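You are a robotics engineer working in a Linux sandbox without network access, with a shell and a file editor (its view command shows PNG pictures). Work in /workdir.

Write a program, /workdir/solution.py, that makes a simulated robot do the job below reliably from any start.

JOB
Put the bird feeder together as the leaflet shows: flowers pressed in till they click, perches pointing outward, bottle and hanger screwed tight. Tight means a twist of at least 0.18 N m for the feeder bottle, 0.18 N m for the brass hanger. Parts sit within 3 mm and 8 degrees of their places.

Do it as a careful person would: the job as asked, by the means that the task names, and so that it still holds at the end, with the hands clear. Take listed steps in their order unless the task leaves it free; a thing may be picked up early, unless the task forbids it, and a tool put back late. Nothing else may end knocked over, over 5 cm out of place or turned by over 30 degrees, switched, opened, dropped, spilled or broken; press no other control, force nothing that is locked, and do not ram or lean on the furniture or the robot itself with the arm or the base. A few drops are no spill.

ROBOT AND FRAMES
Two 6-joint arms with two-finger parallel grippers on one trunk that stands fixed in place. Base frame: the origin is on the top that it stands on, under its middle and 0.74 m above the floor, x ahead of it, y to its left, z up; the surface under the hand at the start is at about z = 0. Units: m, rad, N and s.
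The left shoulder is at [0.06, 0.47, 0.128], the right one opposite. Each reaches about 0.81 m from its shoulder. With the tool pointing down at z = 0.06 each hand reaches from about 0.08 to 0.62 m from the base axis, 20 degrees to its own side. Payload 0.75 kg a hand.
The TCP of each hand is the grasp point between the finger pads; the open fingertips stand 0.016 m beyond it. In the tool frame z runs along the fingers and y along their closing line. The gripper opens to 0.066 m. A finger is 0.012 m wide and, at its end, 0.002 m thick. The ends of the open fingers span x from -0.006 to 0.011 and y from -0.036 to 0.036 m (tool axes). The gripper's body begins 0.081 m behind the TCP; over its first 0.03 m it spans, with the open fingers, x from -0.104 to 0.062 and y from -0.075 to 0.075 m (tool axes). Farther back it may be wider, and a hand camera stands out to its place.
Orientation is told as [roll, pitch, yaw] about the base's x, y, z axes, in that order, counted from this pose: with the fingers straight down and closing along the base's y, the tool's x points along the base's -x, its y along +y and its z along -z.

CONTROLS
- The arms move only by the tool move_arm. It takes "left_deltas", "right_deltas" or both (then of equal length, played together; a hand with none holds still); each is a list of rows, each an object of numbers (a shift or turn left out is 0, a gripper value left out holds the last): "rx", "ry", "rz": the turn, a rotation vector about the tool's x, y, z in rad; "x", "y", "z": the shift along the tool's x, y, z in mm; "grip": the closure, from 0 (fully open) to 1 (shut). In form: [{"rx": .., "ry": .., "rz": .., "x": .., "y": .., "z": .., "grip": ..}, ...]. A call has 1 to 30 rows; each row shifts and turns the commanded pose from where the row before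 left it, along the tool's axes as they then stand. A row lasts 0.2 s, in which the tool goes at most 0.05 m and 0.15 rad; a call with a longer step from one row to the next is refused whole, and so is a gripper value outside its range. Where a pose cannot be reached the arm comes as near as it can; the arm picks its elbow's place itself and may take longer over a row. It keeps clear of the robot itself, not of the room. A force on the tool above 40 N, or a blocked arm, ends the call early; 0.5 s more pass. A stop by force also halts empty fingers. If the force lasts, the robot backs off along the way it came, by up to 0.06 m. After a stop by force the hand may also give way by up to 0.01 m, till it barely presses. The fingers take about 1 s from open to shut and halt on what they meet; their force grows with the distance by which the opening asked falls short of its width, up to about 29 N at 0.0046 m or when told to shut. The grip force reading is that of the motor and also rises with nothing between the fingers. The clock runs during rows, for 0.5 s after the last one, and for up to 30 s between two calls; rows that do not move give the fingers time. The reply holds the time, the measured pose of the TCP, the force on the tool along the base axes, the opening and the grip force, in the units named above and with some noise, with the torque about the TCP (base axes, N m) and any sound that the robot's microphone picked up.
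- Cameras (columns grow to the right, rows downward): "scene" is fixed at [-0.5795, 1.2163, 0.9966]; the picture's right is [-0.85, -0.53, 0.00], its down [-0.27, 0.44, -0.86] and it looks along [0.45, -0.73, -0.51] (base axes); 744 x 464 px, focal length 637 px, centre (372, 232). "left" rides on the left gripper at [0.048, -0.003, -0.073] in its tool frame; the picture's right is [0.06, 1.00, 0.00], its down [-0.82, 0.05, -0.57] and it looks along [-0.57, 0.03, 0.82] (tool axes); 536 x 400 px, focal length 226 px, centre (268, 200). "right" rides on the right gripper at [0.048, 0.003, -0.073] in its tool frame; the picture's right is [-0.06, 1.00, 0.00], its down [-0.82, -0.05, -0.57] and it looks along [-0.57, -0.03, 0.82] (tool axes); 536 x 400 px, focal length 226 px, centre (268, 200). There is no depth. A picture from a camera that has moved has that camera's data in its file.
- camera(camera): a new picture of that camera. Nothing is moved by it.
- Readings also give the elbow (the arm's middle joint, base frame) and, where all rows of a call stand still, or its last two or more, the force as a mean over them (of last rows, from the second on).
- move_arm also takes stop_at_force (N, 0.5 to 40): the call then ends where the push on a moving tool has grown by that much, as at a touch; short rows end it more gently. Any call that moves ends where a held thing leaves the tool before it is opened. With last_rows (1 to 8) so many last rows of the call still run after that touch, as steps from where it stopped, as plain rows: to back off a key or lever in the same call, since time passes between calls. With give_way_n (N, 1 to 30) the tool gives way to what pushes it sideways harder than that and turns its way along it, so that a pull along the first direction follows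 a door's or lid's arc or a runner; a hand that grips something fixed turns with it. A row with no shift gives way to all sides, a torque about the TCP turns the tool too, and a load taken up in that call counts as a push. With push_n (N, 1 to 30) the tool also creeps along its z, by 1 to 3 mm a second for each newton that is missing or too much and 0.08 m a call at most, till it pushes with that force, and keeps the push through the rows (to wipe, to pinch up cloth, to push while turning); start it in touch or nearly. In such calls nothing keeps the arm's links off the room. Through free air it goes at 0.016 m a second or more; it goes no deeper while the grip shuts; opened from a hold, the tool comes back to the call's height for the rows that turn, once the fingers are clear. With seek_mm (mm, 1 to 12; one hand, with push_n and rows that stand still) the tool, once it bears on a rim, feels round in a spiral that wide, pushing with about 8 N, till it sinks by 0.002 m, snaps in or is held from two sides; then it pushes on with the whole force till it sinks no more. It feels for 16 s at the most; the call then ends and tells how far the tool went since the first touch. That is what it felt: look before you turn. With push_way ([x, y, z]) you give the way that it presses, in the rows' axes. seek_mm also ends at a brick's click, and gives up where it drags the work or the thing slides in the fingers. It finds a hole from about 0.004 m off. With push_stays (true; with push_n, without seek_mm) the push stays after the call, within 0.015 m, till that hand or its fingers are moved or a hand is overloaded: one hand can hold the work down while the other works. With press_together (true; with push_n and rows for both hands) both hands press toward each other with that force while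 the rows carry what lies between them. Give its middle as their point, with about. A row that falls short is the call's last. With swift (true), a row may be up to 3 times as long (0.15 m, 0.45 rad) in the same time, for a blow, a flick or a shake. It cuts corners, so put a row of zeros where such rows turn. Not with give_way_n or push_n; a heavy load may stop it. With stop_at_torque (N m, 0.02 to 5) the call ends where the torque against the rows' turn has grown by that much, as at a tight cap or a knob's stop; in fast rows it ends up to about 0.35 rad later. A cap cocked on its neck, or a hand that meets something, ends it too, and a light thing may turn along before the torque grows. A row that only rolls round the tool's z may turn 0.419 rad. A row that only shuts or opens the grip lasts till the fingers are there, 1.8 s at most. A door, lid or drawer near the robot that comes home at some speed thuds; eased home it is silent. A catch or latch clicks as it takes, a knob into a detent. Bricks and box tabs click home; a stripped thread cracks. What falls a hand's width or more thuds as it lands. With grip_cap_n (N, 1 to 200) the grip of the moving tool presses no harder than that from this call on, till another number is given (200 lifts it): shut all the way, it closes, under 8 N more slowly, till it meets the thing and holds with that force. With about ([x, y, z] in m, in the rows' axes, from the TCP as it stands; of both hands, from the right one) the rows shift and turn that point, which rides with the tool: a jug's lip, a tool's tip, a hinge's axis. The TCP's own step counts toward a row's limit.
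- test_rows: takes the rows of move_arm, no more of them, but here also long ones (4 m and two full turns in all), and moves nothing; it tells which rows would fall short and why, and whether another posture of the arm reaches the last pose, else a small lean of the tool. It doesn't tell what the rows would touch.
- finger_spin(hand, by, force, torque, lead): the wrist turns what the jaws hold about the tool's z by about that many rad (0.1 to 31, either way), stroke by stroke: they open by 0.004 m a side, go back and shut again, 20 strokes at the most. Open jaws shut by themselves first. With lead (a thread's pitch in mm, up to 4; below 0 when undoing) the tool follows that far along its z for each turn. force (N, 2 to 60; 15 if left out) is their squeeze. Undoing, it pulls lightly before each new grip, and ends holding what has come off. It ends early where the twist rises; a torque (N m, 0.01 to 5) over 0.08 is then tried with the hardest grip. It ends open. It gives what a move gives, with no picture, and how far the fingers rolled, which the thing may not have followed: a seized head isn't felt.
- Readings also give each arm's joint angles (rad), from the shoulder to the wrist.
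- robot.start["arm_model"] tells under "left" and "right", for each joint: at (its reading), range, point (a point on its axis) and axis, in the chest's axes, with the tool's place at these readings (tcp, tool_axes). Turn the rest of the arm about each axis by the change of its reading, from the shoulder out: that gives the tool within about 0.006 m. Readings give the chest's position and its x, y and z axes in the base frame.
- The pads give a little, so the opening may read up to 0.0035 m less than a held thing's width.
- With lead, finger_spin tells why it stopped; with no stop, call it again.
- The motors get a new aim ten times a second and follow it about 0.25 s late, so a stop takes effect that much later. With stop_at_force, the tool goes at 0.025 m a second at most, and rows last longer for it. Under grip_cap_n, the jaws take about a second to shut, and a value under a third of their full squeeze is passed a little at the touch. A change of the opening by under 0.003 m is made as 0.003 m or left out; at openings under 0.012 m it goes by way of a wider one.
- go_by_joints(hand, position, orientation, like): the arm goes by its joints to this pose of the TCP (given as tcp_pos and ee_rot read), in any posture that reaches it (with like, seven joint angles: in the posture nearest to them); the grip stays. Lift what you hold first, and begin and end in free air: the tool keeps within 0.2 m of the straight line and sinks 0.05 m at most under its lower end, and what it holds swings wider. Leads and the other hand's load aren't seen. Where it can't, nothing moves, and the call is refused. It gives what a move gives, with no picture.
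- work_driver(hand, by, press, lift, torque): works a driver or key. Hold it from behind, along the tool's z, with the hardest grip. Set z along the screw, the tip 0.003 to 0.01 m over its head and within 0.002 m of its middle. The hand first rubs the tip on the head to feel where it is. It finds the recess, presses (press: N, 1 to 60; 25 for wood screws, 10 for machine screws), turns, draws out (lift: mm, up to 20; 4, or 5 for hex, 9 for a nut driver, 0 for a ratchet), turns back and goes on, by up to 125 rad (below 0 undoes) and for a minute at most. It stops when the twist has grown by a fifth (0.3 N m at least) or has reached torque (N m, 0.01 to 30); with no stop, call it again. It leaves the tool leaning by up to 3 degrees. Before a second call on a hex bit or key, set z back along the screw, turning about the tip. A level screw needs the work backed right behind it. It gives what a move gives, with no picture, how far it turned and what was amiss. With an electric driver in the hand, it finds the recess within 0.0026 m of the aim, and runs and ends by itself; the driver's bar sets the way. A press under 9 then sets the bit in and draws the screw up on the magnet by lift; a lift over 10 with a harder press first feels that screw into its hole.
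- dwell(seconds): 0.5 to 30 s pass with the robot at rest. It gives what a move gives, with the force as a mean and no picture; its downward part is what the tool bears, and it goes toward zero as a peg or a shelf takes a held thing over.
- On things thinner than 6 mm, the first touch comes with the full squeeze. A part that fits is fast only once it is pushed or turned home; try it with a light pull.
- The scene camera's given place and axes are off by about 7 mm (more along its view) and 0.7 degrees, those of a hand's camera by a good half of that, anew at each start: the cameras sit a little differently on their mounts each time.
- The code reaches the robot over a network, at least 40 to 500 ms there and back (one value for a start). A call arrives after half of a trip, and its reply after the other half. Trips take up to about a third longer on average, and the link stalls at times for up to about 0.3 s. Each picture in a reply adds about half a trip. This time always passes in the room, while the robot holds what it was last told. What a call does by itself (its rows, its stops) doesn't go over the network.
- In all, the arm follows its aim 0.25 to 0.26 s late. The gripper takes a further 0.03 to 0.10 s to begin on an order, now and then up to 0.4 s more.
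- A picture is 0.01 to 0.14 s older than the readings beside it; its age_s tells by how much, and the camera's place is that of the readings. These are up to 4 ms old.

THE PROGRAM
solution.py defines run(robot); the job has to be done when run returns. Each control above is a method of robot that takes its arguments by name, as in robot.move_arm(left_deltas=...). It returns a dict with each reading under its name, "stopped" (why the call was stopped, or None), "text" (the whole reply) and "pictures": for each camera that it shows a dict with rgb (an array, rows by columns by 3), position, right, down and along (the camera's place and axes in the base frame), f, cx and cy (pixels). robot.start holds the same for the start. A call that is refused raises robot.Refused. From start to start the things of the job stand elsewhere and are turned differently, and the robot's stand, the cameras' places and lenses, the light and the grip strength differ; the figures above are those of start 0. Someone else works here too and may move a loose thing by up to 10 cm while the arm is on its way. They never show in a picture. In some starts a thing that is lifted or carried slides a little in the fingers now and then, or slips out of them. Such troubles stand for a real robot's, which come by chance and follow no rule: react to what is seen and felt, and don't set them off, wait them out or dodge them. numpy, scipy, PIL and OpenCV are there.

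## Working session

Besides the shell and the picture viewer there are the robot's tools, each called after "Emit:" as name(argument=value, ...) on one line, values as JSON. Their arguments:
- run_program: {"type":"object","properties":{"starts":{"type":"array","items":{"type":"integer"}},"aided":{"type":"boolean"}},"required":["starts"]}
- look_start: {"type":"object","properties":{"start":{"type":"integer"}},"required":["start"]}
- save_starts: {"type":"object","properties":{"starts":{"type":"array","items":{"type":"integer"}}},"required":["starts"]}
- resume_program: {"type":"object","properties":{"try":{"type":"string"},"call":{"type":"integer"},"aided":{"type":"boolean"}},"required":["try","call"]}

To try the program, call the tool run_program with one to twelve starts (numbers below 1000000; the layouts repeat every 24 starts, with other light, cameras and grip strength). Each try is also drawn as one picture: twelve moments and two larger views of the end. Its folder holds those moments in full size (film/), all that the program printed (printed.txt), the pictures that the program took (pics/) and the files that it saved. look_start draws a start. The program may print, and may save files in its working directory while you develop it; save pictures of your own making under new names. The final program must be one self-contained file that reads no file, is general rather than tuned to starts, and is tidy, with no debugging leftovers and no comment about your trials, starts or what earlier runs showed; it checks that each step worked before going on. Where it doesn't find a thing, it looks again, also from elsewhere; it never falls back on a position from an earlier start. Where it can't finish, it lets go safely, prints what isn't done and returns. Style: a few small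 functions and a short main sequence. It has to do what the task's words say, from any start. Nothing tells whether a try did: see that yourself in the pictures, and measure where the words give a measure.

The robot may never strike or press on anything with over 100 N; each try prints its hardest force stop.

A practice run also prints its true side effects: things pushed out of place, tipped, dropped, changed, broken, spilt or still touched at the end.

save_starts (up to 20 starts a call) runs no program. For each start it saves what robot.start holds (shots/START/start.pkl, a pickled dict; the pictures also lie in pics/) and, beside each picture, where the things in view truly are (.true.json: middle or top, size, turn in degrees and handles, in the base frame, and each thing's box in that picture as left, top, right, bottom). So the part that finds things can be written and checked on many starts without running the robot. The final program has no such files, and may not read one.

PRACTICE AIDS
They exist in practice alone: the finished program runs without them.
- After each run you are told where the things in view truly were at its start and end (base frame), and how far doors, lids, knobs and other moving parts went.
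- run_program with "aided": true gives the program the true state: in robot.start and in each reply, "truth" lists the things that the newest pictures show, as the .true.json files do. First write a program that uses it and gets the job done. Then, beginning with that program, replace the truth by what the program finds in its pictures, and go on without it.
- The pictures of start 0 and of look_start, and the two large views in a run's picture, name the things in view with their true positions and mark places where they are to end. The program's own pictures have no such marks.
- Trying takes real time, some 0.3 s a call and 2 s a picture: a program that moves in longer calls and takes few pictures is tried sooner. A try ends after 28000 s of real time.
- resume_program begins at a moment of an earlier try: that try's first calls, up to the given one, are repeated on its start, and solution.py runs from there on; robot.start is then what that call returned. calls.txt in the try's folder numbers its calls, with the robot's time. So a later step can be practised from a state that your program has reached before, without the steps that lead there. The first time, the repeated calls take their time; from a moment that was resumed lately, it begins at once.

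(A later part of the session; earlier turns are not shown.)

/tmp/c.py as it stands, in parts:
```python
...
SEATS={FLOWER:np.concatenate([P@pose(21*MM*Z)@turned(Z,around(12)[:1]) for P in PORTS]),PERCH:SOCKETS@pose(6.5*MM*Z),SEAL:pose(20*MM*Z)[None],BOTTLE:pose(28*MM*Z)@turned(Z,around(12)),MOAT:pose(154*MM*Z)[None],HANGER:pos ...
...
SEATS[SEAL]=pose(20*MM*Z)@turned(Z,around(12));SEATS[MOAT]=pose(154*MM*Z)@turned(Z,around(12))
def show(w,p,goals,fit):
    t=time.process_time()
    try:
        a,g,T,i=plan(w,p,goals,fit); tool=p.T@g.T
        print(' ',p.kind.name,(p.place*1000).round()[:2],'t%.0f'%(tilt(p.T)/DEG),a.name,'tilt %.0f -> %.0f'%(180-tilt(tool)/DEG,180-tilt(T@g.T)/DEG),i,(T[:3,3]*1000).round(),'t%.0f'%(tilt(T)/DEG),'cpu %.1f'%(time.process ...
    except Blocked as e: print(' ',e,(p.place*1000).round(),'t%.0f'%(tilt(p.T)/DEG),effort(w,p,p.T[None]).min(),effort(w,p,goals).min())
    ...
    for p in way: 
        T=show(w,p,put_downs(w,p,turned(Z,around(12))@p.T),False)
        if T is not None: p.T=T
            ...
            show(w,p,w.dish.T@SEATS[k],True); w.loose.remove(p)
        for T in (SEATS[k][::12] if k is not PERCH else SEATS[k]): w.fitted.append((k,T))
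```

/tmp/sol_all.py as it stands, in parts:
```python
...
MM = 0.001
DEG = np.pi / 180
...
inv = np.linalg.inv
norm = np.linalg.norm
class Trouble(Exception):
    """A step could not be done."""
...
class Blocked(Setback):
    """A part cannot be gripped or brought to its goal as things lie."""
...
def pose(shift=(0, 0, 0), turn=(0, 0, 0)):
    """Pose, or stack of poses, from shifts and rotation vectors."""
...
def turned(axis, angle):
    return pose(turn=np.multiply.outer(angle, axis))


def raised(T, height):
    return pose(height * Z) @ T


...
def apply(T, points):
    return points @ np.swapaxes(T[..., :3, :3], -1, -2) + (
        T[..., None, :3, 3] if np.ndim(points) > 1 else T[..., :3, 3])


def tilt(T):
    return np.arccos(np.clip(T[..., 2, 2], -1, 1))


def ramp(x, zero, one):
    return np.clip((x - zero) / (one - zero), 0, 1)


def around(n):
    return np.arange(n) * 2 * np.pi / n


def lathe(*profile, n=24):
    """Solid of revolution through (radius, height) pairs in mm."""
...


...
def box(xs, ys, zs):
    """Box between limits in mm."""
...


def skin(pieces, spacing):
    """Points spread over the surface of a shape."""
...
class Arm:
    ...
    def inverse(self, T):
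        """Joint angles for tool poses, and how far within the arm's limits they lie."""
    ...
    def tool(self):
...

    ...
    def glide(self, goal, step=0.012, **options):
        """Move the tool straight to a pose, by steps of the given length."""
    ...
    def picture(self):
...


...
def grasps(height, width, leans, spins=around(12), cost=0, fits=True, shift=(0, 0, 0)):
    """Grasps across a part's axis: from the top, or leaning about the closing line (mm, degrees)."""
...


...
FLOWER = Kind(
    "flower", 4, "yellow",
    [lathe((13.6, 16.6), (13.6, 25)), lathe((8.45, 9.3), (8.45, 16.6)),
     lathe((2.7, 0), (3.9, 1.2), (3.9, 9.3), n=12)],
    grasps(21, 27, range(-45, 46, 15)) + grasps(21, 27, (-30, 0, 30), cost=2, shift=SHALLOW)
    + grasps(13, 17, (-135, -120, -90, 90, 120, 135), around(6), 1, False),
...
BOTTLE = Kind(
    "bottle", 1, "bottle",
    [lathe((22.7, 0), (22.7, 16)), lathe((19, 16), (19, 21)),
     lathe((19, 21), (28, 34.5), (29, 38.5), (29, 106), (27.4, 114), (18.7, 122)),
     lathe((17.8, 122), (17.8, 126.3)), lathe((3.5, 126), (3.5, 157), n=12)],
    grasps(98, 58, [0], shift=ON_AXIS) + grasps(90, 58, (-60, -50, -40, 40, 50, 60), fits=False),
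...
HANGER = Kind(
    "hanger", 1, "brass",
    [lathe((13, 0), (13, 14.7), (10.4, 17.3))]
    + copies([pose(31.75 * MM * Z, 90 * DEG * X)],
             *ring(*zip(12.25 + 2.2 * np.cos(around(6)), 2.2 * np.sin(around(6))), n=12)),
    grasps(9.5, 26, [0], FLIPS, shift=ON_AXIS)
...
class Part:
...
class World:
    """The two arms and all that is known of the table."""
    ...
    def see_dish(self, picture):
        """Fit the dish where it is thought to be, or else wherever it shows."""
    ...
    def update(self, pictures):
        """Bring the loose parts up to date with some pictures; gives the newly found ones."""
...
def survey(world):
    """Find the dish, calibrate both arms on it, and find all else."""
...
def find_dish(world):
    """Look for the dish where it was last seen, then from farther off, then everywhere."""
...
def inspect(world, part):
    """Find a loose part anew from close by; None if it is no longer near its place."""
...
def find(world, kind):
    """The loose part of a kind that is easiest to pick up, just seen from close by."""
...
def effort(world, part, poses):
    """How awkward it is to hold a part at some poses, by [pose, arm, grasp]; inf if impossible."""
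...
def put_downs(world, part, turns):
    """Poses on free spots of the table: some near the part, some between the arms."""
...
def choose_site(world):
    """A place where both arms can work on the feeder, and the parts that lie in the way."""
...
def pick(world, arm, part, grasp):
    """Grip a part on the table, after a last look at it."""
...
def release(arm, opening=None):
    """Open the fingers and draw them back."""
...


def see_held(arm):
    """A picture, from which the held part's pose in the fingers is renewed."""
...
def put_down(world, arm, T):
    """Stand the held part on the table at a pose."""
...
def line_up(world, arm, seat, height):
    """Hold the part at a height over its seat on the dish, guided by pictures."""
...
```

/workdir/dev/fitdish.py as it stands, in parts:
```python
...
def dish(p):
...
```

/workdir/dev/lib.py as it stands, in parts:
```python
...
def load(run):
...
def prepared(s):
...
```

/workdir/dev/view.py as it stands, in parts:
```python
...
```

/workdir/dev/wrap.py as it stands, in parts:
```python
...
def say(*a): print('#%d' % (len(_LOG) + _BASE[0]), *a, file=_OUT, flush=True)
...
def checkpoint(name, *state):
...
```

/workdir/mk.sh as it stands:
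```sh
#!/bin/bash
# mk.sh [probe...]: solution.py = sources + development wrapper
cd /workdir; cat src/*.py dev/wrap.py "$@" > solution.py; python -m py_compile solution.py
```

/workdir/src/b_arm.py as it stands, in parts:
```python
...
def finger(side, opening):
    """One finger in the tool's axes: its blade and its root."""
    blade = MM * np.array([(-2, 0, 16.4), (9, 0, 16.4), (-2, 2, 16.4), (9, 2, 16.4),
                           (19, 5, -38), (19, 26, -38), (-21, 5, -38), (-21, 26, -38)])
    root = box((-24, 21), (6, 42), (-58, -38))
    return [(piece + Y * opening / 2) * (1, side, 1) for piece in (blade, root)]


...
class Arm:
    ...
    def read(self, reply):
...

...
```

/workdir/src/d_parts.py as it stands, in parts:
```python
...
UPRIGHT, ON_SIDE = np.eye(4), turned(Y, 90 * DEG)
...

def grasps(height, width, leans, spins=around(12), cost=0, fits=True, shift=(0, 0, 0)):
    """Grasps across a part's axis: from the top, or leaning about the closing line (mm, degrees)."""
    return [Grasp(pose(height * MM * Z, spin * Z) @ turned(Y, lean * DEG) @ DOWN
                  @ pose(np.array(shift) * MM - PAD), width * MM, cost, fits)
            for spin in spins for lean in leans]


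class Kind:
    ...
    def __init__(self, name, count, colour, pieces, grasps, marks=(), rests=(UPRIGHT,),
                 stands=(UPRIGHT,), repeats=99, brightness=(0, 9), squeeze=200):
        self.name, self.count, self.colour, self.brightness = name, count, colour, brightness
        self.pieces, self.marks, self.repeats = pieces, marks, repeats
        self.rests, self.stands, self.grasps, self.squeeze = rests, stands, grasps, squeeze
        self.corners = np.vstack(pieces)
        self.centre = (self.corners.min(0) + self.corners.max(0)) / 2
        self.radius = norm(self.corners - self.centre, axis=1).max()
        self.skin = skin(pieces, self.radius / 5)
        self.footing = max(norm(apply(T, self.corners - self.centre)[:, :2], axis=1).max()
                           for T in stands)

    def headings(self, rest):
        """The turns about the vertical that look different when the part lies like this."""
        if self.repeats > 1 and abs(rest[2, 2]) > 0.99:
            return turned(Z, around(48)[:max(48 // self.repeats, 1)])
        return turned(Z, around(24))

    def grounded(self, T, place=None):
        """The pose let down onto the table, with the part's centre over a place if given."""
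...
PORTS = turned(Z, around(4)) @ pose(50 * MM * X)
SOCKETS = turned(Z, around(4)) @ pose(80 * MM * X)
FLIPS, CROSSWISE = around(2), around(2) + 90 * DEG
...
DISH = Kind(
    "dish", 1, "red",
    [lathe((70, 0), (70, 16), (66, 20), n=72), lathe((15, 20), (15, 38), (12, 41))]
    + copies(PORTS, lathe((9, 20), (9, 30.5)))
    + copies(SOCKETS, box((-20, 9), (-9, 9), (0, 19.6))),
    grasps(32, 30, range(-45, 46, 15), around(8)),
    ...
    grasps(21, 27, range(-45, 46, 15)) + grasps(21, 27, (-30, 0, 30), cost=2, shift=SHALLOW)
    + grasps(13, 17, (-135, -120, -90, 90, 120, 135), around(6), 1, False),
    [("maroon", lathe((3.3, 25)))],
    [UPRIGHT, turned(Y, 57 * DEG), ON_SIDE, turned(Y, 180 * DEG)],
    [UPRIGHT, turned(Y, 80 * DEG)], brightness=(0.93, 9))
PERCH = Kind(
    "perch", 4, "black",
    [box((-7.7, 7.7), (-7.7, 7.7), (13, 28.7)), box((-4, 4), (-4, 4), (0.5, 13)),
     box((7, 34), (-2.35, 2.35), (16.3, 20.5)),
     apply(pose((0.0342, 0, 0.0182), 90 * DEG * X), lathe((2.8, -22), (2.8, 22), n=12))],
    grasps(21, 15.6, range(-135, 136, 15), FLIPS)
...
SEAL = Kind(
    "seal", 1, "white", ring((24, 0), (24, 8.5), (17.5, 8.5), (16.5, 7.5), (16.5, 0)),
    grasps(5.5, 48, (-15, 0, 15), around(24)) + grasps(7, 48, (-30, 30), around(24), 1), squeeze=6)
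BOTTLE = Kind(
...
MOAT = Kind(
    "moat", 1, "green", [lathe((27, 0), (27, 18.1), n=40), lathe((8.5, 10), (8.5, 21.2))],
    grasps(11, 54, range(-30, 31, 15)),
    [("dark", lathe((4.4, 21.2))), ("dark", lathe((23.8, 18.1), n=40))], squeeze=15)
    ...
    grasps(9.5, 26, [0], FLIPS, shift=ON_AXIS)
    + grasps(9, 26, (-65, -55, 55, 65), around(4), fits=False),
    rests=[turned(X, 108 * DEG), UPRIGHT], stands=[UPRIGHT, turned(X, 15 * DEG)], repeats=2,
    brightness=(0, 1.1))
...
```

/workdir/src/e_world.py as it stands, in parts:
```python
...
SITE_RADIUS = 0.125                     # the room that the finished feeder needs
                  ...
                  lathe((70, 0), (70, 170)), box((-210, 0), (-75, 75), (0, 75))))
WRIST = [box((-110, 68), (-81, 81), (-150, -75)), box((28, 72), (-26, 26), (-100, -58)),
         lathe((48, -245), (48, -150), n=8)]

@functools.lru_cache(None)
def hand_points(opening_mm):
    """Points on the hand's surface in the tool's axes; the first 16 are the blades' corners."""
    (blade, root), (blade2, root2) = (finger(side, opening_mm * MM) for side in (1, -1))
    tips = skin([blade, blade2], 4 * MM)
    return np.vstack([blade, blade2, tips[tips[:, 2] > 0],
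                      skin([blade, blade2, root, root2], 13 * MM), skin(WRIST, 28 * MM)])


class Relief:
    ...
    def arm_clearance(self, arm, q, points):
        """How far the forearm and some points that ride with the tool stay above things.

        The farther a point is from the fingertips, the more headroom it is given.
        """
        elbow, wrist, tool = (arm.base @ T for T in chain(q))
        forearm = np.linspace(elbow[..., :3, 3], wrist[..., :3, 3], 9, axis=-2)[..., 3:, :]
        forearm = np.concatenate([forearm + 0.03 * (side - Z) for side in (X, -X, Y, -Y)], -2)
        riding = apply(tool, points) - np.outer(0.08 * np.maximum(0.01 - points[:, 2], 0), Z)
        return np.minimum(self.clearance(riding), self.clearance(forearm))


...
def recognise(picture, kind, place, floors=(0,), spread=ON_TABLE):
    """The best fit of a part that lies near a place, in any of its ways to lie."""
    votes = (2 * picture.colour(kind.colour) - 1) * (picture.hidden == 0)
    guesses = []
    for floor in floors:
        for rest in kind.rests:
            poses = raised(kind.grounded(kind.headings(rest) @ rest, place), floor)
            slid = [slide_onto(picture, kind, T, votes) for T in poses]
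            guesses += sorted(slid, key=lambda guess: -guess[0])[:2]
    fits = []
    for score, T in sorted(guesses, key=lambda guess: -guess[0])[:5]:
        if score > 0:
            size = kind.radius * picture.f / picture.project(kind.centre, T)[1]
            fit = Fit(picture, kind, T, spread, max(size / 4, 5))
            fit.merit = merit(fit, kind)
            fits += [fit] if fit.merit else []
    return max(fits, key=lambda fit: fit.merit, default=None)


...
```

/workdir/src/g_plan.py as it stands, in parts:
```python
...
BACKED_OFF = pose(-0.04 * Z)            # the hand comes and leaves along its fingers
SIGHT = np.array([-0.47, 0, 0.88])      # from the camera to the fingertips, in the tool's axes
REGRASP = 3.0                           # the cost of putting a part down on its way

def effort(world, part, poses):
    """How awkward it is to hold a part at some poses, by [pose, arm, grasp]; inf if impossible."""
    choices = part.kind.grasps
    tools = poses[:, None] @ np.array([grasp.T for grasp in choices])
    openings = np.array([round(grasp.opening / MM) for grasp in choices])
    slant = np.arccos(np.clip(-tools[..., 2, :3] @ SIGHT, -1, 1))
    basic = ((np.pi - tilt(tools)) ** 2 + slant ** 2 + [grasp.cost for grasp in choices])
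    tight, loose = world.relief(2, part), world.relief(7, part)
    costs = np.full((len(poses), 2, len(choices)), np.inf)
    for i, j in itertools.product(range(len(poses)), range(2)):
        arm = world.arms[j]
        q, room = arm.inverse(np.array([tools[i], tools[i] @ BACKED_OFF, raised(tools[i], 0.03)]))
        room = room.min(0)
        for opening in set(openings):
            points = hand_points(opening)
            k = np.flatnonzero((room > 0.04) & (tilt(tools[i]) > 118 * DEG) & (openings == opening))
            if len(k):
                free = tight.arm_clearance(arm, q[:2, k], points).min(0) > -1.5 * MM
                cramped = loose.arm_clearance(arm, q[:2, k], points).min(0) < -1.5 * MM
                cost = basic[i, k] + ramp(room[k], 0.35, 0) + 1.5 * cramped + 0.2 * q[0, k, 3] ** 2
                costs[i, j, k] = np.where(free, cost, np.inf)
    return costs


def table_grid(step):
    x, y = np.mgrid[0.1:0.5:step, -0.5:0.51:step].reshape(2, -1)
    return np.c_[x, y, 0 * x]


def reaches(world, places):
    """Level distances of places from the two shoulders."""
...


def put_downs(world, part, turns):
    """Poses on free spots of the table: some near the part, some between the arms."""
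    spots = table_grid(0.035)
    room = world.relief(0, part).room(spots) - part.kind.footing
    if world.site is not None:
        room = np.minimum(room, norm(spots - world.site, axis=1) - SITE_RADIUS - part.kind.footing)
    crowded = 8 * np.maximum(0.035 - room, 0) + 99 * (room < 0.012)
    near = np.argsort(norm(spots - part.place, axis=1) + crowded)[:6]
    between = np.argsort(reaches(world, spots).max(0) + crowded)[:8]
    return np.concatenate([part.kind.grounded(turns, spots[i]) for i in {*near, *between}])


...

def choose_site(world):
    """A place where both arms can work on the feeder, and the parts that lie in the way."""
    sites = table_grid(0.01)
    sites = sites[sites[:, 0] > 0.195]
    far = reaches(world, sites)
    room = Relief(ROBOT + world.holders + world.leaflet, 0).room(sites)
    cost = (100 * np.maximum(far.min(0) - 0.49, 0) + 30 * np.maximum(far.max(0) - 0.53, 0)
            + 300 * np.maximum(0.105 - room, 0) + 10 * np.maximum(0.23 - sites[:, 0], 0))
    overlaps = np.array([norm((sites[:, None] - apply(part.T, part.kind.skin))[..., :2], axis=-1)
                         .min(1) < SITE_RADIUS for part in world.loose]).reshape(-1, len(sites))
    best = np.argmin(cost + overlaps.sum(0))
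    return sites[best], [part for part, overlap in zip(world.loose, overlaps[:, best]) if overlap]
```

View /workdir/v.png

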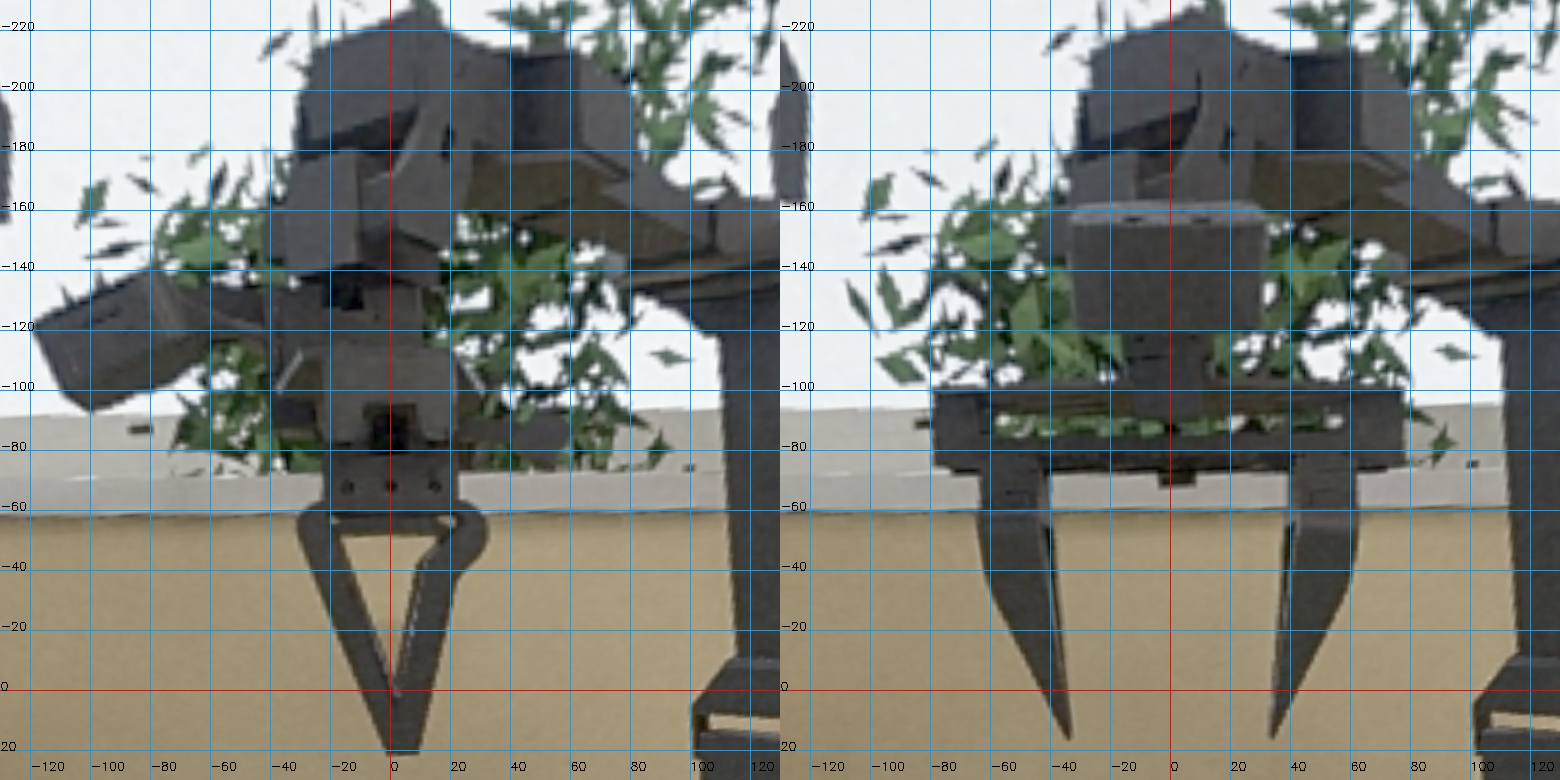

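```bash
cd /workdir; python - <<'EOF'
p='/workdir/src/e_world.py'; s=open(p).read()
i=s.index("WRIST = ["); j=s.index("@functools.lru_cache(None)")
s=s[:i]+'''WRIST = [box((-22, 22), (-77, 77), (-108, -60)), box((-38, 63), (-22, 22), (-110, -72)),
         apply(pose((-0.097, 0, -0.089), 25 * DEG * Y), box((0, 60), (-27, 27), (-33, 0))),
         lathe((42, -240), (42, -100), n=8)]


'''+s[j:]
s=s.replace("0.08 * np.maximum(0.01 - points[:, 2], 0)","0.06 * np.maximum(0.01 - points[:, 2], 0)").replace("skin(WRIST, 28 * MM)","skin(WRIST, 22 * MM)")
open(p,'w').write(s)
p='/workdir/src/b_arm.py'; s=open(p).read()
s=s.replace("root = box((-24, 21), (6, 42), (-58, -38))","root = box((-26, 26), (6, 34), (-60, -38))")
open(p,'w').write(s)
p='/workdir/src/d_parts.py'; s=open(p).read()
s=s.replace("[UPRIGHT, turned(Y, 80 * DEG)]","[UPRIGHT, turned(Y, 85 * DEG)]")
open(p,'w').write(s)
EOF
python - <<'EOF'
import sys; sys.path.insert(0,'/workdir/dev')
from lib import *; from sol import *
print(WRIST[2]*1000, len(hand_points(40)))
EOF
python /tmp/c.py 0 3 5 > /tmp/o1 2>&1 & python /tmp/c.py 13 20 > /tmp/o2 2>&1; wait; cat /tmp/o1 /tmp/o2 | grep -v "15 -> 15\|26 -> 0"
```

```text
[[-110.946  -27.    -118.908]
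 [ -97.     -27.     -89.   ]
 [-110.946   27.    -118.908]
 [ -97.      27.     -89.   ]
 [ -56.568  -27.    -144.265]
 [ -42.622  -27.    -114.357]
 [ -56.568   27.    -144.265]
 [ -42.622   27.    -114.357]] 466
== 0 [ 0.389 -0.031  0.023] [ 0.23 -0.03  0.  ] ['flower', 'flower', 'perch']
  flower [249.  -0.] t1 right tilt 14 -> 14 2 [ 170. -220.    0.] t1 cpu 2.3
  perch [170. -99.] t26 right tilt 11 -> 11 4 [ 160. -307.    2.] t26 cpu 0.7
  flower [261. 150.] t0 left tilt 0 -> 0 25 [255.  13.  21.] t0 cpu 1.3
  flower [ 170. -220.] t1 right tilt 14 -> 15 15 [273. -55.  21.] t0 cpu 1.3
  seal [376. 234.] t1 left tilt 1 -> 0 2 [230. -30.  20.] t0 cpu 0.5
  bottle [409. 362.] t89 left tilt 29 -> 60 None [100. 130.   0.] t0 cpu 2.3
  moat [400. 118.] t1 left tilt 14 -> 15 9 [230. -30. 154.] t0 cpu 0.2
  there is no way to move the hanger [ 488. -236.    9.] t107 2.608001824654821 0.3015245756817271
== 3 [ 0.158 -0.132  0.023] [ 0.23 -0.06  0.  ] ['flower']
  flower [226. 201.] t57 left tilt 27 -> 30 8 [273. -35.  21.] t0 cpu 1.3
  seal [542.  52.] t1 left tilt 16 -> 15 None [100.  60.   0.] t0 cpu 3.3
  bottle [254. 322.] t90 left tilt 40 -> 50 None [100.  60.   0.] t0 cpu 2.8
  moat [388. 289.] t1 left tilt 30 -> 30 5 [230. -60. 154.] t0 cpu 0.2
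  hanger [ 133. -290.] t108 right tilt 43 -> 50 None [ 129. -255.    3.] t15 cpu 1.6
== 5 [0.458 0.106 0.021] [0.22 0.06 0.  ] ['flower']
  perch [461. -74.] t25 right tilt 25 -> 0 2 [289.  20.   7.] t0 cpu 0.1
  perch [ 202. -316.] t26 right tilt 4 -> 30 0 [151. 100.   7.] t0 cpu 0.1
  perch [ 205. -152.] t91 right tilt 40 -> 59 None [ 100. -170.    1.] t26 cpu 1.2
  seal [413. 331.] t1 left tilt 1 -> 0 5 [220.  60.  20.] t0 cpu 0.4
  bottle [465. 492.] t90 left tilt 30 -> 60 None [415. 445.   0.] t0 cpu 1.7
  hanger [ 334. -382.] t109 right tilt 44 -> 50 None [ 138. -120.    3.] t15 cpu 0.7
== 13 [ 0.333 -0.093  0.023] [ 0.26 -0.04  0.  ] []
  there is no way to move the flower [266. 195.  12.] t180 1.777461559852159 0.12549253912176378
  perch [ 164. -332.] t27 right tilt 12 -> 15 0 [300.  29.   7.] t0 cpu 0.1
  perch [ 205. -470.] t26 right tilt 4 -> 30 3 [329. -80.   7.] t0 cpu 0.1
  perch [ 533. -293.] t26 right tilt 4 -> 30 3 [329. -80.   7.] t0 cpu 1.5
  seal [374. 321.] t1 left tilt 1 -> 0 9 [260. -40.  20.] t0 cpu 0.4
  bottle [553. 191.] t89 left tilt 39 -> 50 None [ 100. -150.    0.] t0 cpu 2.0
  moat [110.  74.] t1 right tilt 16 -> 15 7 [260. -40. 154.] t0 cpu 0.1
  hanger [ 408. -460.] t108 right tilt 43 -> 50 None [ 418. -495.    3.] t15 cpu 1.2
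== 20 [ 0.483 -0.003  0.022] [ 0.23 -0.05  0.  ] ['flower']
  dish [483.  -3.] t0 right tilt 30 -> 30 9 [230. -50.   0.] t0 cpu 0.2
  perch [ 155. -336.] t26 right tilt 4 -> 30 0 [ 230. -130.    7.] t0 cpu 0.1
  there is no way to move the perch [ 356. -298.   12.] t166 inf 0.13454757361914024
  seal [420. 181.] t0 left tilt 0 -> 0 9 [230. -50.  20.] t0 cpu 0.4
  there is no way to move the bottle [463. 317.  28.] t89 0.3408419839855614 0.24495978941682572
  moat [289. 484.] t1 left tilt 30 -> 30 9 [230. -50. 154.] t0 cpu 0.2
  hanger [ 346. -420.] t108 right tilt 43 -> 50 None [ 380. -424.    3.] t15 cpu 1.3
```

```bash
cd /workdir; cat > /tmp/c3.py <<'EOF'
import sys; sys.path.insert(0,'/workdir/dev')
from lib import *; from sol import *
for s,kind,tl in ((0,HANGER,0),(13,FLOWER,170),(20,BOTTLE,0)):
    w,P=prepared(s); w.loose=[Part(getattr(S,n.upper()),T,su) for n,T,su in pickle.load(open(f'/tmp/loose{s}.pkl','rb'))]
    w.site,way=choose_site(w); w.dish.T=pose(w.site)
    p=[p for p in w.loose if p.kind is kind and tilt(p.T)>tl*DEG][0]
    w.loose=[p]
    take=effort(w,p,p.T[None])[0]
    turns = np.concatenate([turned(Z, around(12)) @ stand for stand in kind.stands]); stops=put_downs(w,p,turns); there=effort(w,p,stops)
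    print(s,np.unique((stops[:,:2,3]/.035).round()*35,axis=0).T)
    for a,k in zip(*np.nonzero(take<99)):
        g=kind.grasps[k]; tool=p.T@g.T
        print(a,k,'lean %.0f tilt %.0f camz %.2f'%(180-tilt(g.T)/DEG,180-tilt(tool)/DEG,tool[2,0]),take[a,k].round(1),(there[:,a,k]<99).sum(), 'min tilt at stops %.0f'%(180-tilt(stops@g.T).max()/DEG))
    ks=[k for k,g in enumerate(kind.grasps) if g.fits]; print('regrasp ok',(there[:,:,ks].min(2)<99).sum(0))
EOF
python /tmp/c3.py
```

```text
0 [[ 105.  105.  105.  420.  420.  420.  455.  455.  490.  490.  490.  490.  490.  490.]
 [-140.  105.  140.  -35.   -0.   35.   -0.   35. -315. -280. -245. -210. -175. -140.]]
1 9 lean 65 tilt 42 camz -0.67 2.6 0 min tilt at stops 50
regrasp ok [ 81 220]
13 [[ 105.  105.  105.  105.  105.  105.  105.  105.  140.  140.  140.  210.  210.  210.  245.  245.  245.  245.  280.  280.]
 [-140. -105.  -35.   -0.   35.   70.  105.  140.   70.  105.  140.  140.  175.  210.  140.  175.  210.  245.  210.  245.]]
0 125 lean 135 tilt 45 camz -0.70 3.5 0 min tilt at stops 135
0 132 lean 135 tilt 45 camz 0.71 1.8 0 min tilt at stops 114
0 137 lean 135 tilt 45 camz -0.70 3.4 0 min tilt at stops 73
0 138 lean 135 tilt 45 camz 0.70 2.0 0 min tilt at stops 135
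0 143 lean 135 tilt 45 camz -0.71 3.5 0 min tilt at stops 50
0 150 lean 135 tilt 45 camz 0.70 1.9 0 min tilt at stops 73
0 155 lean 135 tilt 45 camz -0.71 3.3 0 min tilt at stops 114
1 132 lean 135 tilt 45 camz 0.71 2.2 0 min tilt at stops 114
1 155 lean 135 tilt 45 camz -0.71 3.7 0 min tilt at stops 114
regrasp ok [279 198]
20 [[105. 105. 105. 140. 420. 420. 420. 455. 455. 455. 455. 455. 490. 490.]
 [105. 140. 175. 140.  -0.  35. 315.  -0.  35. 280. 315. 350. 315. 350.]]
0 12 lean 60 tilt 29 camz 0.48 0.3 83 min tilt at stops 60
0 13 lean 50 tilt 39 camz 0.62 0.8 88 min tilt at stops 50
0 20 lean 40 tilt 55 camz 0.65 3.0 100 min tilt at stops 40
0 45 lean 40 tilt 55 camz -0.65 3.1 103 min tilt at stops 40
0 46 lean 50 tilt 47 camz -0.54 2.4 89 min tilt at stops 50
0 47 lean 60 tilt 40 camz -0.41 1.8 83 min tilt at stops 60
0 51 lean 40 tilt 49 camz -0.75 2.9 103 min tilt at stops 40
0 52 lean 50 tilt 39 camz -0.62 2.1 89 min tilt at stops 50
0 53 lean 60 tilt 29 camz -0.48 1.3 83 min tilt at stops 60
0 78 lean 60 tilt 40 camz 0.41 0.9 83 min tilt at stops 60
0 79 lean 50 tilt 47 camz 0.54 1.2 88 min tilt at stops 50
regrasp ok [120   0]
```

```bash
cd /workdir; python - <<'EOF'
p='/workdir/src/d_parts.py'; s=open(p).read()
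s=s.replace("def grasps(height, width, leans, spins=around(12), cost=0","def grasps(height, width, leans, spins=(0,), cost=0")
s=s.replace('''    def headings(self, rest):
        """The turns about the vertical that look different when the part lies like this."""
        if self.repeats > 1 and abs(rest[2, 2]) > 0.99:
            return turned(Z, around(48)[:max(48 // self.repeats, 1)])
        return turned(Z, around(24))
''','''    def headings(self, rest, n):
        """The part lying like this, at those of n turns about the vertical that differ."""
        different = n // self.repeats if abs(rest[2, 2]) > 0.99 else n
        return turned(Z, around(n)[:max(different, 1)]) @ rest
''')
s=s.replace("repeats=99, brightness","repeats=ROUND, brightness")
s=s.replace("GAP = 6","ROUND = 99                              # how often a round part repeats in a full turn\nGAP = 6")
s=s.replace('''        self.corners = np.vstack(pieces)
''','''        self.spins = turned(Z, around(24 if repeats == ROUND else 1))
        self.corners = np.vstack(pieces)
''')
s=s.replace("grasps(13, 17, (-135, -120, -90, 90, 120, 135), around(6), 1, False)","grasps(13, 17, (-135, -120, -90, 90, 120, 135), cost=1, fits=False)")
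s=s.replace("grasps(5.5, 48, (-15, 0, 15), around(24)) + grasps(7, 48, (-30, 30), around(24), 1)","grasps(5.5, 48, (-15, 0, 15)) + grasps(7, 48, (-30, 30), cost=1)")
s=s.replace("stands=[UPRIGHT, turned(X, 15 * DEG)]","stands=turned(X, np.radians([0, 15, 28]))")
s=s.replace("grasps(9, 26, (-65, -55, 55, 65), around(4), fits=False)","grasps(9, 26, (-75, -65, -55, 55, 65, 75), CROSSWISE, fits=False)")
open(p,'w').write(s)
p='/workdir/src/e_world.py'; s=open(p).read()
s=s.replace("kind.grounded(kind.headings(rest) @ rest, place)","kind.grounded(kind.headings(rest, 48 if kind is DISH else 24), place)")
open(p,'w').write(s)
p='/workdir/src/g_plan.py'; s=open(p).read()
i=s.index("def effort("); j=s.index("def table_grid")
s=s[:i]+'''def effort(world, part, poses):
    """How awkward it is to hold a part at some poses, by [pose, spin, arm, grasp]."""
    choices = part.kind.grasps
    tools = (poses[:, None] @ part.kind.spins)[:, :, None] @ np.array([g.T for g in choices])
    i, s, k = np.nonzero((tilt(tools) > 118 * DEG) & (np.abs(tools[..., 2, 1]) < 0.45))
    costs, tools = np.full(tools.shape[:2] + (2, len(choices)), np.inf), tools[i, s, k]
    openings = np.array([round(grasp.opening / MM) for grasp in choices])[k]
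    basic = (np.array([grasp.cost for grasp in choices])[k] + (np.pi - tilt(tools)) ** 2
             + np.arccos(np.clip(-tools[:, 2, :3] @ SIGHT, -1, 1)) ** 2 + 6 * tools[:, 2, 1] ** 2)
    tight, loose = world.relief(2, part), world.relief(7, part)
    for (j, arm), opening in itertools.product(enumerate(world.arms), set(openings)):
        for n in np.array_split(np.flatnonzero(openings == opening), len(tools) // 400 + 1):
            q, room = arm.inverse(np.array([tools[n], tools[n] @ BACKED_OFF, raised(tools[n], 0.03)]))
            within = room.min(0) > 0.04
            n, q, room = n[within], q[:2, within], room.min(0)[within]
            if len(n):
                hits, cramped = (relief.arm_clearance(arm, q, hand_points(opening)).min(0) < -1.5 * MM
                                 for relief in (tight, loose))
                cost = basic[n] + ramp(room, 0.35, 0) + 1.5 * cramped + 0.2 * q[0, :, 3] ** 2
                costs[i[n], s[n], j, k[n]] = np.where(hits, np.inf, cost)
    return costs


'''+s[j:]
i=s.index("def put_downs("); j=s.index("def choose_site")
s=s[:i]+'''def put_downs(world, part, stands):
    """Poses on free spots all over the table."""
    kind, spots = part.kind, table_grid(0.015)
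    room = world.relief(0, part).room(spots)
    room = np.minimum(room, norm(spots - world.site, axis=1) - SITE_RADIUS) - kind.footing
    spots = spots[(room > min(0.025, np.sort(room)[-150])) & (reaches(world, spots).min(0) < 0.52)]
    chosen = [spots[norm(spots - part.place, axis=1).argmin()]]
    while len(chosen) < 24:
        chosen.append(spots[norm(spots[:, None] - chosen, axis=2).min(1).argmax()])
    turns = np.concatenate([kind.headings(stand, 12) for stand in stands])
    return np.concatenate([kind.grounded(turns, spot) for spot in chosen])


def plan(world, part, goals, fitting):
    """The next move that brings a part toward one of some goal poses.

    Gives the arm, the grasp, the pose to bring it to and the number of that goal, or None
    where the part first has to be put down and gripped anew.
    """
    def carrying(poses):
        return 1.5 * norm(poses[:, :3, 3] - part.place, axis=1)[:, None, None, None]

    kind = part.kind
    takes = effort(world, part, part.T[None])[0]
    take = takes.min(0)
    unfit = [0 if grasp.fits or not fitting else np.inf for grasp in kind.grasps]
    poses, costs = goals, 2 * effort(world, part, goals) + unfit + carrying(goals)
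    if take.min() < np.inf and (take + costs).min() > take.min() + costs.min() + REGRASP:
        stops = put_downs(world, part, kind.stands)
        there = effort(world, part, stops) + carrying(stops)
        onward = costs.min((0, 1))
        for _ in range(2):
            through = there + REGRASP + (there + onward).min((1, 2, 3), keepdims=True)
            onward = np.minimum(onward, through.min((0, 1)))
        poses, costs = np.concatenate([goals, stops]), np.concatenate([costs, through])
    if (take + costs).min() == np.inf:
        raise Blocked(f"there is no way to move the {kind.name}")
    i, s, j, k = np.unravel_index((take + costs).argmin(), costs.shape)
    part.T = part.T @ kind.spins[takes[:, j, k].argmin()]
    return world.arms[j], kind.grasps[k], poses[i] @ kind.spins[s], i if i < len(goals) else None


'''+s[j:]
s=s.replace("far.max(0) - 0.53","far.max(0) - 0.515")
open(p,'w').write(s)
EOF
python - <<'EOF'
s=open('/tmp/c.py').read()
i=s.index("SEATS={"); j=s.index("def show")
s=s[:i]+"SEATS={FLOWER:PORTS@pose(21*MM*Z),PERCH:SOCKETS@pose(6.5*MM*Z),SEAL:pose(20*MM*Z)[None],BOTTLE:pose(28*MM*Z)[None],MOAT:pose(154*MM*Z)[None],HANGER:pose(175*MM*Z)@turned(Z,around(12))}\n"+s[j:]
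s=s.replace("put_downs(w,p,turned(Z,around(12))@p.T)","put_downs(w,p,[p.T])").replace("(SEATS[k][::12] if k is not PERCH else SEATS[k])","SEATS[k][:k.count]")
open('/workdir/dev/plantest.py','w').write(s)
EOF
python dev/plantest.py 0 3 5 9 11 > /tmp/o1 2>&1 & python dev/plantest.py 13 20 12 15 > /tmp/o2 2>&1; wait; cat /tmp/o1 /tmp/o2 | grep -v "1[456] -> 15\|2[567] -> 0\| [01] -> 0"
```

```text
== 0 [ 0.389 -0.031  0.023] [ 0.23 -0.01  0.  ] ['flower', 'flower', 'perch']
  perch [170. -99.] t26 right tilt 11 -> 11 9 [ 162. -160.    2.] t26 cpu 0.8
  bottle [409. 362.] t89 left tilt 29 -> 60 None [415. 355.   0.] t0 cpu 0.6
  hanger [ 488. -236.] t107 right tilt 32 -> 47 None [ 495. -239.    6.] t28 cpu 0.7
== 3 [ 0.158 -0.132  0.023] [ 0.23 -0.06  0.  ] ['flower']
  flower [226. 201.] t57 left tilt 27 -> 30 0 [273. -35.  21.] t0 cpu 0.2
  bottle [254. 322.] t90 left tilt 40 -> 50 None [ 100. -185.    0.] t0 cpu 0.5
  moat [388. 289.] t1 left tilt 30 -> 30 0 [230. -60. 154.] t0 cpu 0.1
  hanger [ 133. -290.] t108 right tilt 43 -> 50 None [  94. -185.    3.] t15 cpu 0.6
== 5 [0.458 0.106 0.021] [0.22 0.06 0.  ] ['flower']
  perch [ 202. -316.] t26 right tilt 11 -> 15 1 [180.  -9.   7.] t0 cpu 1.6
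  perch [ 205. -152.] t91 right tilt 40 -> 59 None [ 100. -235.    1.] t26 cpu 1.6
  bottle [465. 492.] t90 left tilt 30 -> 60 None [460. 490.   0.] t0 cpu 0.6
  hanger [ 334. -382.] t109 right tilt 44 -> 50 None [ 103. -145.    3.] t15 cpu 0.7
== 9 [0.441 0.111 0.022] [0.29 0.09 0.  ] ['flower']
  perch [390. -87.] t2 right tilt 16 -> 11 None [ 450. -123.    1.] t26 cpu 1.2
  bottle [ 61. 248.] t90 left tilt 40 -> 50 None [100. 250.   0.] t0 cpu 0.4
  hanger [ 185. -206.] t108 right tilt 43 -> 50 None [  95. -113.    3.] t15 cpu 0.6
== 11 [0.406 0.063 0.022] [0.2  0.05 0.  ] []
  flower [130. 346.] t57 left tilt 42 -> 15 3 [175.  93.  21.] t0 cpu 0.3
  perch [ 166. -373.] t26 right tilt 4 -> 30 2 [269.  90.   6.] t0 cpu 1.2
  perch [ 159. -281.] t26 right tilt 11 -> 15 1 [240. -19.   6.] t0 cpu 0.1
  there is no way to move the bottle [490. 252.  28.] t90 inf 0.2449597894168264
  hanger [ 155. -198.] t108 right tilt 43 -> 50 None [ 95. -98.   3.] t15 cpu 0.7
== 13 [ 0.333 -0.093  0.023] [ 0.26 -0.04  0.  ] []
  flower [266. 195.] t180 left tilt 45 -> 50 None [254. 199.  12.] t85 cpu 2.3
  perch [ 164. -332.] t27 right tilt 12 -> 15 3 [329. -80.   7.] t0 cpu 0.1
  perch [ 205. -470.] t26 right tilt 4 -> 30 3 [329. -80.   7.] t0 cpu 1.1
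  perch [ 533. -293.] t26 right tilt 19 -> 19 None [ 500. -273.    1.] t26 cpu 1.2
  bottle [553. 191.] t89 left tilt 39 -> 50 None [ 430. -110.    0.] t0 cpu 0.4
  hanger [ 408. -460.] t108 right tilt 43 -> 50 None [ 415. -476.    3.] t15 cpu 0.6
== 20 [ 0.483 -0.003  0.022] [ 0.23 -0.05  0.  ] ['flower']
  dish [483.  -3.] t0 right tilt 30 -> 30 9 [230. -50.   0.] t0 cpu 0.2
  perch [ 155. -336.] t26 right tilt 4 -> 30 0 [ 230. -130.    7.] t0 cpu 1.2
  there is no way to move the perch [ 356. -298.   12.] t166 inf 0.13454757361914024
  bottle [463. 317.] t89 left tilt 29 -> 60 None [ 115. -215.    0.] t0 cpu 0.4
  hanger [ 346. -420.] t108 right tilt 43 -> 50 None [ 340. -431.    3.] t15 cpu 0.5
== 12 [0.325 0.049 0.023] [0.26 0.02 0.  ] []
  flower [418. 264.] t57 left tilt 29 -> 30 2 [303.  45.  21.] t0 cpu 0.3
  perch [ 420. -206.] t26 right tilt 11 -> 15 1 [300. -49.   6.] t0 cpu 0.1
  perch [ 130. -335.] t26 right tilt 41 -> 15 0 [191. -20.   6.] t0 cpu 0.1
  bottle [362. 467.] t90 left tilt 40 -> 50 None [355. 460.   0.] t0 cpu 0.6
  hanger [ 237. -431.] t108 right tilt 43 -> 50 None [ 97. -55.   3.] t15 cpu 0.5
== 15 [ 0.401 -0.003  0.023] [ 0.23 -0.01  0.  ] []
  flower [446. 182.] t57 left tilt 17 -> 45 1 [273.  15.  21.] t0 cpu 0.2
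  perch [ 525. -140.] t27 right tilt 4 -> 30 0 [270. -79.   7.] t0 cpu 1.0
  seal [427. 215.] t2 left tilt 2 -> 0 0 [230. -10.  20.] t0 cpu 0.1
  bottle [452. 394.] t90 left tilt 30 -> 60 None [445. 400.   0.] t0 cpu 0.4
  there is no way to move the hanger [ 252. -441.   10.] t108 inf 0.7096974982702333
```

```bash
cd /workdir; cat > src/i_job.py <<'EOF'
# ---------------------------------------------------------------- the job

def move(world, part, goals):
    """Move a part on the table toward one of some poses."""
    arm, grasp, T, _ = plan(world, part, goals, False)
    pick(world, arm, part, grasp)
    put_down(world, arm, T)


def put_aside(world, part):
    if part := inspect(world, part):
        move(world, part, put_downs(world, part, [part.T]))


def position_dish(world):
    """Bring the dish to where both arms can work on it, clearing that place first."""
    for _ in range(10):
        try:
            world.site, in_the_way = choose_site(world)
            say('site', world.site * 1000, [p.kind.name for p in in_the_way])
            if in_the_way:
                put_aside(world, in_the_way[0])
                continue
            world.update([find_dish(world)])
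            if norm((world.dish.place - world.site)[:2]) < 0.012:
                return
            move(world, world.dish, pose(world.site) @ turned(Z, around(12)))
        except Setback as setback:
            say('SETBACK', setback)
    raise Trouble("the dish could not be brought within reach")


EOF
cat > dev/p3.py <<'EOF'

def probe(robot):
    w = World(robot); survey(w); checkpoint('survey', w)
    for p in [w.dish]+w.loose: say(p.kind.name, p.place*1000, tilt(p.T)/DEG, p.support)
    position_dish(w); checkpoint('dish', w)
    part = find(w, FLOWER)
    seats = PORTS @ pose(21*MM*Z)
    arm, g, T, i = plan(w, part, w.dish.T @ seats, True)
    pick(w, arm, part, g)
    seat = inv(w.dish.T) @ T
    line_up(w, arm, seat, 0.014); checkpoint('hover', w, arm, seat)
    for h in (0.008, 0.004, 0.0, -0.004, -0.008, -0.012):
        arm.glide(w.dish.T @ raised(seat, h) @ inv(arm.held.T), 0.002)
        say(h, (inv(w.dish.T @ seat) @ arm.tool @ arm.held.T)[:3,3]*1000, arm.reply[arm.name+'_ft_force'])
    p = see_held(arm); f = w.see_dish(p); say((inv(f.T @ seat) @ arm.held.part.T)[:3,3]*1000)
    release(arm); arm.picture()
EOF
./mk.sh dev/p3.py
```

```text
(no output)
```

Emit:
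run_program(starts=[0], aided=true)

```text
start 0: the program ran to its end; ended at 363 s after 161 calls; force stops 0; side effects: none; picture: runs/011_start0/film.png
truly, at the start (base frame, m): feeder dish middle [0.391, -0.032, 0.022], turned 87.0 degrees; black perch middle [0.173, -0.101, 0.008], turned -60.0 degrees; black perch middle [0.284, -0.468, 0.008], turned -101.0 degrees; black perch middle [0.497, -0.359, 0.008], turned -51.0 degrees; white seal middle [0.378, 0.235, 0.005], turned -176.0 degrees; green ant moat middle [0.401, 0.117, 0.011], turned 24.0 degrees; yellow flower middle [0.218, 0.056, 0.013], turned 154.0 degrees; yellow flower middle [0.251, -0.002, 0.013], turned 140.0 degrees; yellow flower middle [0.324, 0.301, 0.013], turned 66.0 degrees; yellow flower middle [0.263, 0.15, 0.013], turned -31.0 degrees; feeder bottle middle [0.41, 0.36, 0.029], turned 89.0 degrees; brass hanger middle [0.494, -0.238, 0.009], turned -93.0 degrees; perch holder middle [0.33, -0.235, 0.009], turned -90.0 degrees; flower holder middle [0.207, 0.198, 0.008], turned -68.0 degrees; leaflet middle [0.698, 0.086, 0.133], turned -77.0 degrees
truly, at the end (base frame, m): feeder dish middle [0.234, -0.009, 0.022], turned -60.0 degrees; black perch middle [0.15, -0.171, 0.008], turned -149.0 degrees; black perch middle [0.284, -0.468, 0.008], turned -101.0 degrees; black perch middle [0.497, -0.359, 0.008], turned -51.0 degrees; white seal middle [0.378, 0.235, 0.005], turned -176.0 degrees; green ant moat middle [0.401, 0.117, 0.011], turned 24.0 degrees; yellow flower middle [0.116, 0.109, 0.013], turned 155.0 degrees; yellow flower middle [0.326, 0.127, 0.013], turned 6.0 degrees; yellow flower middle [0.209, 0.033, 0.042], turned 25.0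 degrees; feeder bottle middle [0.41, 0.36, 0.029], turned 89.0 degrees; flower holder middle [0.207, 0.198, 0.008], turned -68.0 degrees; perch holder middle [0.33, -0.235, 0.009], turned -90.0 degrees
calls 161 pics 42 t 362.8 cpu 42
```

```bash
cd /workdir; cat runs/011_start0/out.txt
```

```text
#56 CHECKPOINT survey 56
#56 dish [388.91 -30.9   22.26] 0.0 0
#56 bottle [408.76 362.38  27.81] 88.46017374616004 96.4237405112822
#56 moat [399.62 118.59   9.5 ] 0.5290148053432623 149.71328105100872
#56 seal [374.96 233.79   4.36] 1.2115984587726596 98.61193878261639
#56 flower [248.7   -0.58  13.04] 0.07247717454132467 52.31395440644575
#56 flower [261.11 150.46  12.64] 0.10794697773888962 44.07932259925365
#56 flower [216.48  57.78  12.75] 0.37708231520036906 33.484466633544436
#56 flower [324.62 299.92  12.49] 0.10881665378614827 27.12432384480031
#56 hanger [ 491.42 -238.78    9.27] 108.2942062108757 64.8409615360403
#56 perch [169.86 -99.13   7.62] 25.988825962143043 71.41226858891912
#56 perch [ 279.39 -467.82    8.19] 26.42995010007253 41.90901836905525
#56 perch [ 492.19 -358.75    8.03] 26.683966149661998 40.705287510265826
#56 perch [  69.13 -258.93    8.07] 26.25896199556713 36.76389420517228
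#56 site [230. -10.   0.] ['flower', 'flower', 'perch']
#66 pick flower left miss [0.67 1.18 0.06] q 0.68 open 0.0266 29.1
#70 held flower [0.37 0.49 0.79] [ 0.17  1.45 -0.16] q 0.62 47 open 0.0266
#72 put [ 0.13  0.01 -0.24] [-0.6, 0.7, 0.2]
#74 site [230. -10.   0.] ['flower', 'perch']
#84 pick flower left miss [-0.71 -0.2  -0.51] q 0.61 open 0.0263 28.9
#87 held flower [0.6  0.38 0.67] [-0.04  3.14 -0.09] q 0.62 48 open 0.0263
#89 put [ 1.01 -0.98  0.43] [-2.2, 7.2, 1.6]
#91 site [230. -10.   0.] ['perch']
#101 pick perch right miss [ 0.79  0.48 -0.16] q 0.77 open 0.0148 29.3
#105 held perch [-0.47 -0.1   2.24] [ 0.22 -2.1   0.06] q 0.86 69 open 0.0148
#107 put [-0.5   0.43 -2.03] [0.1, -6.0, -2.4]
#109 site [230. -10.   0.] []
#121 pick dish right miss [ 0.08 -0.8   0.31] q 0.85 open 0.0314 29.2
#125 held dish [-0.34 -0.24  0.64] [-0.02  0.15  0.11] q 0.71 357 open 0.0314
#127 put [-2.27 -2.43  2.31] [2.2, 10.2, 4.0]
#129 site [230. -10.   0.] []
#132 CHECKPOINT dish 132
#142 pick flower left miss [-0.34  0.06 -1.38] q 0.64 open 0.0263 28.8
#145 held flower [ 0.26  0.4  -0.31] [0.27 2.93 0.37] q 0.6 46 open 0.0263
#145 dish [-0.72 -1.12  0.19] [-0.03  0.08 -0.07] 0.86 251
#151 lined [-0.78 -0.36 -0.58]
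#151 CHECKPOINT hover 151
#152 0.008 [ 0.58 -0.08 11.3 ] [6.0, -16.3, 7.9]
#153 0.004 [ 0.46  0.15 11.07] [-5.0, 15.0, -2.4]
#154 0.0 [1.22 0.49 7.62] [4.4, -11.7, 9.4]
#155 -0.004 [2.44 0.33 6.69] [4.9, -12.7, 13.5]
#156 -0.008 [3.45 0.37 6.03] [-0.1, 1.4, 8.0]
#157 -0.012 [3.58 0.35 5.11] [-4.5, 14.1, 7.1]
#158 held flower [ 0.3  -0.05 -0.47] [ 0.23 13.67 -0.08] q 0.6 46 open 0.0263
#158 [-1.65 -0.45  6.31]
```

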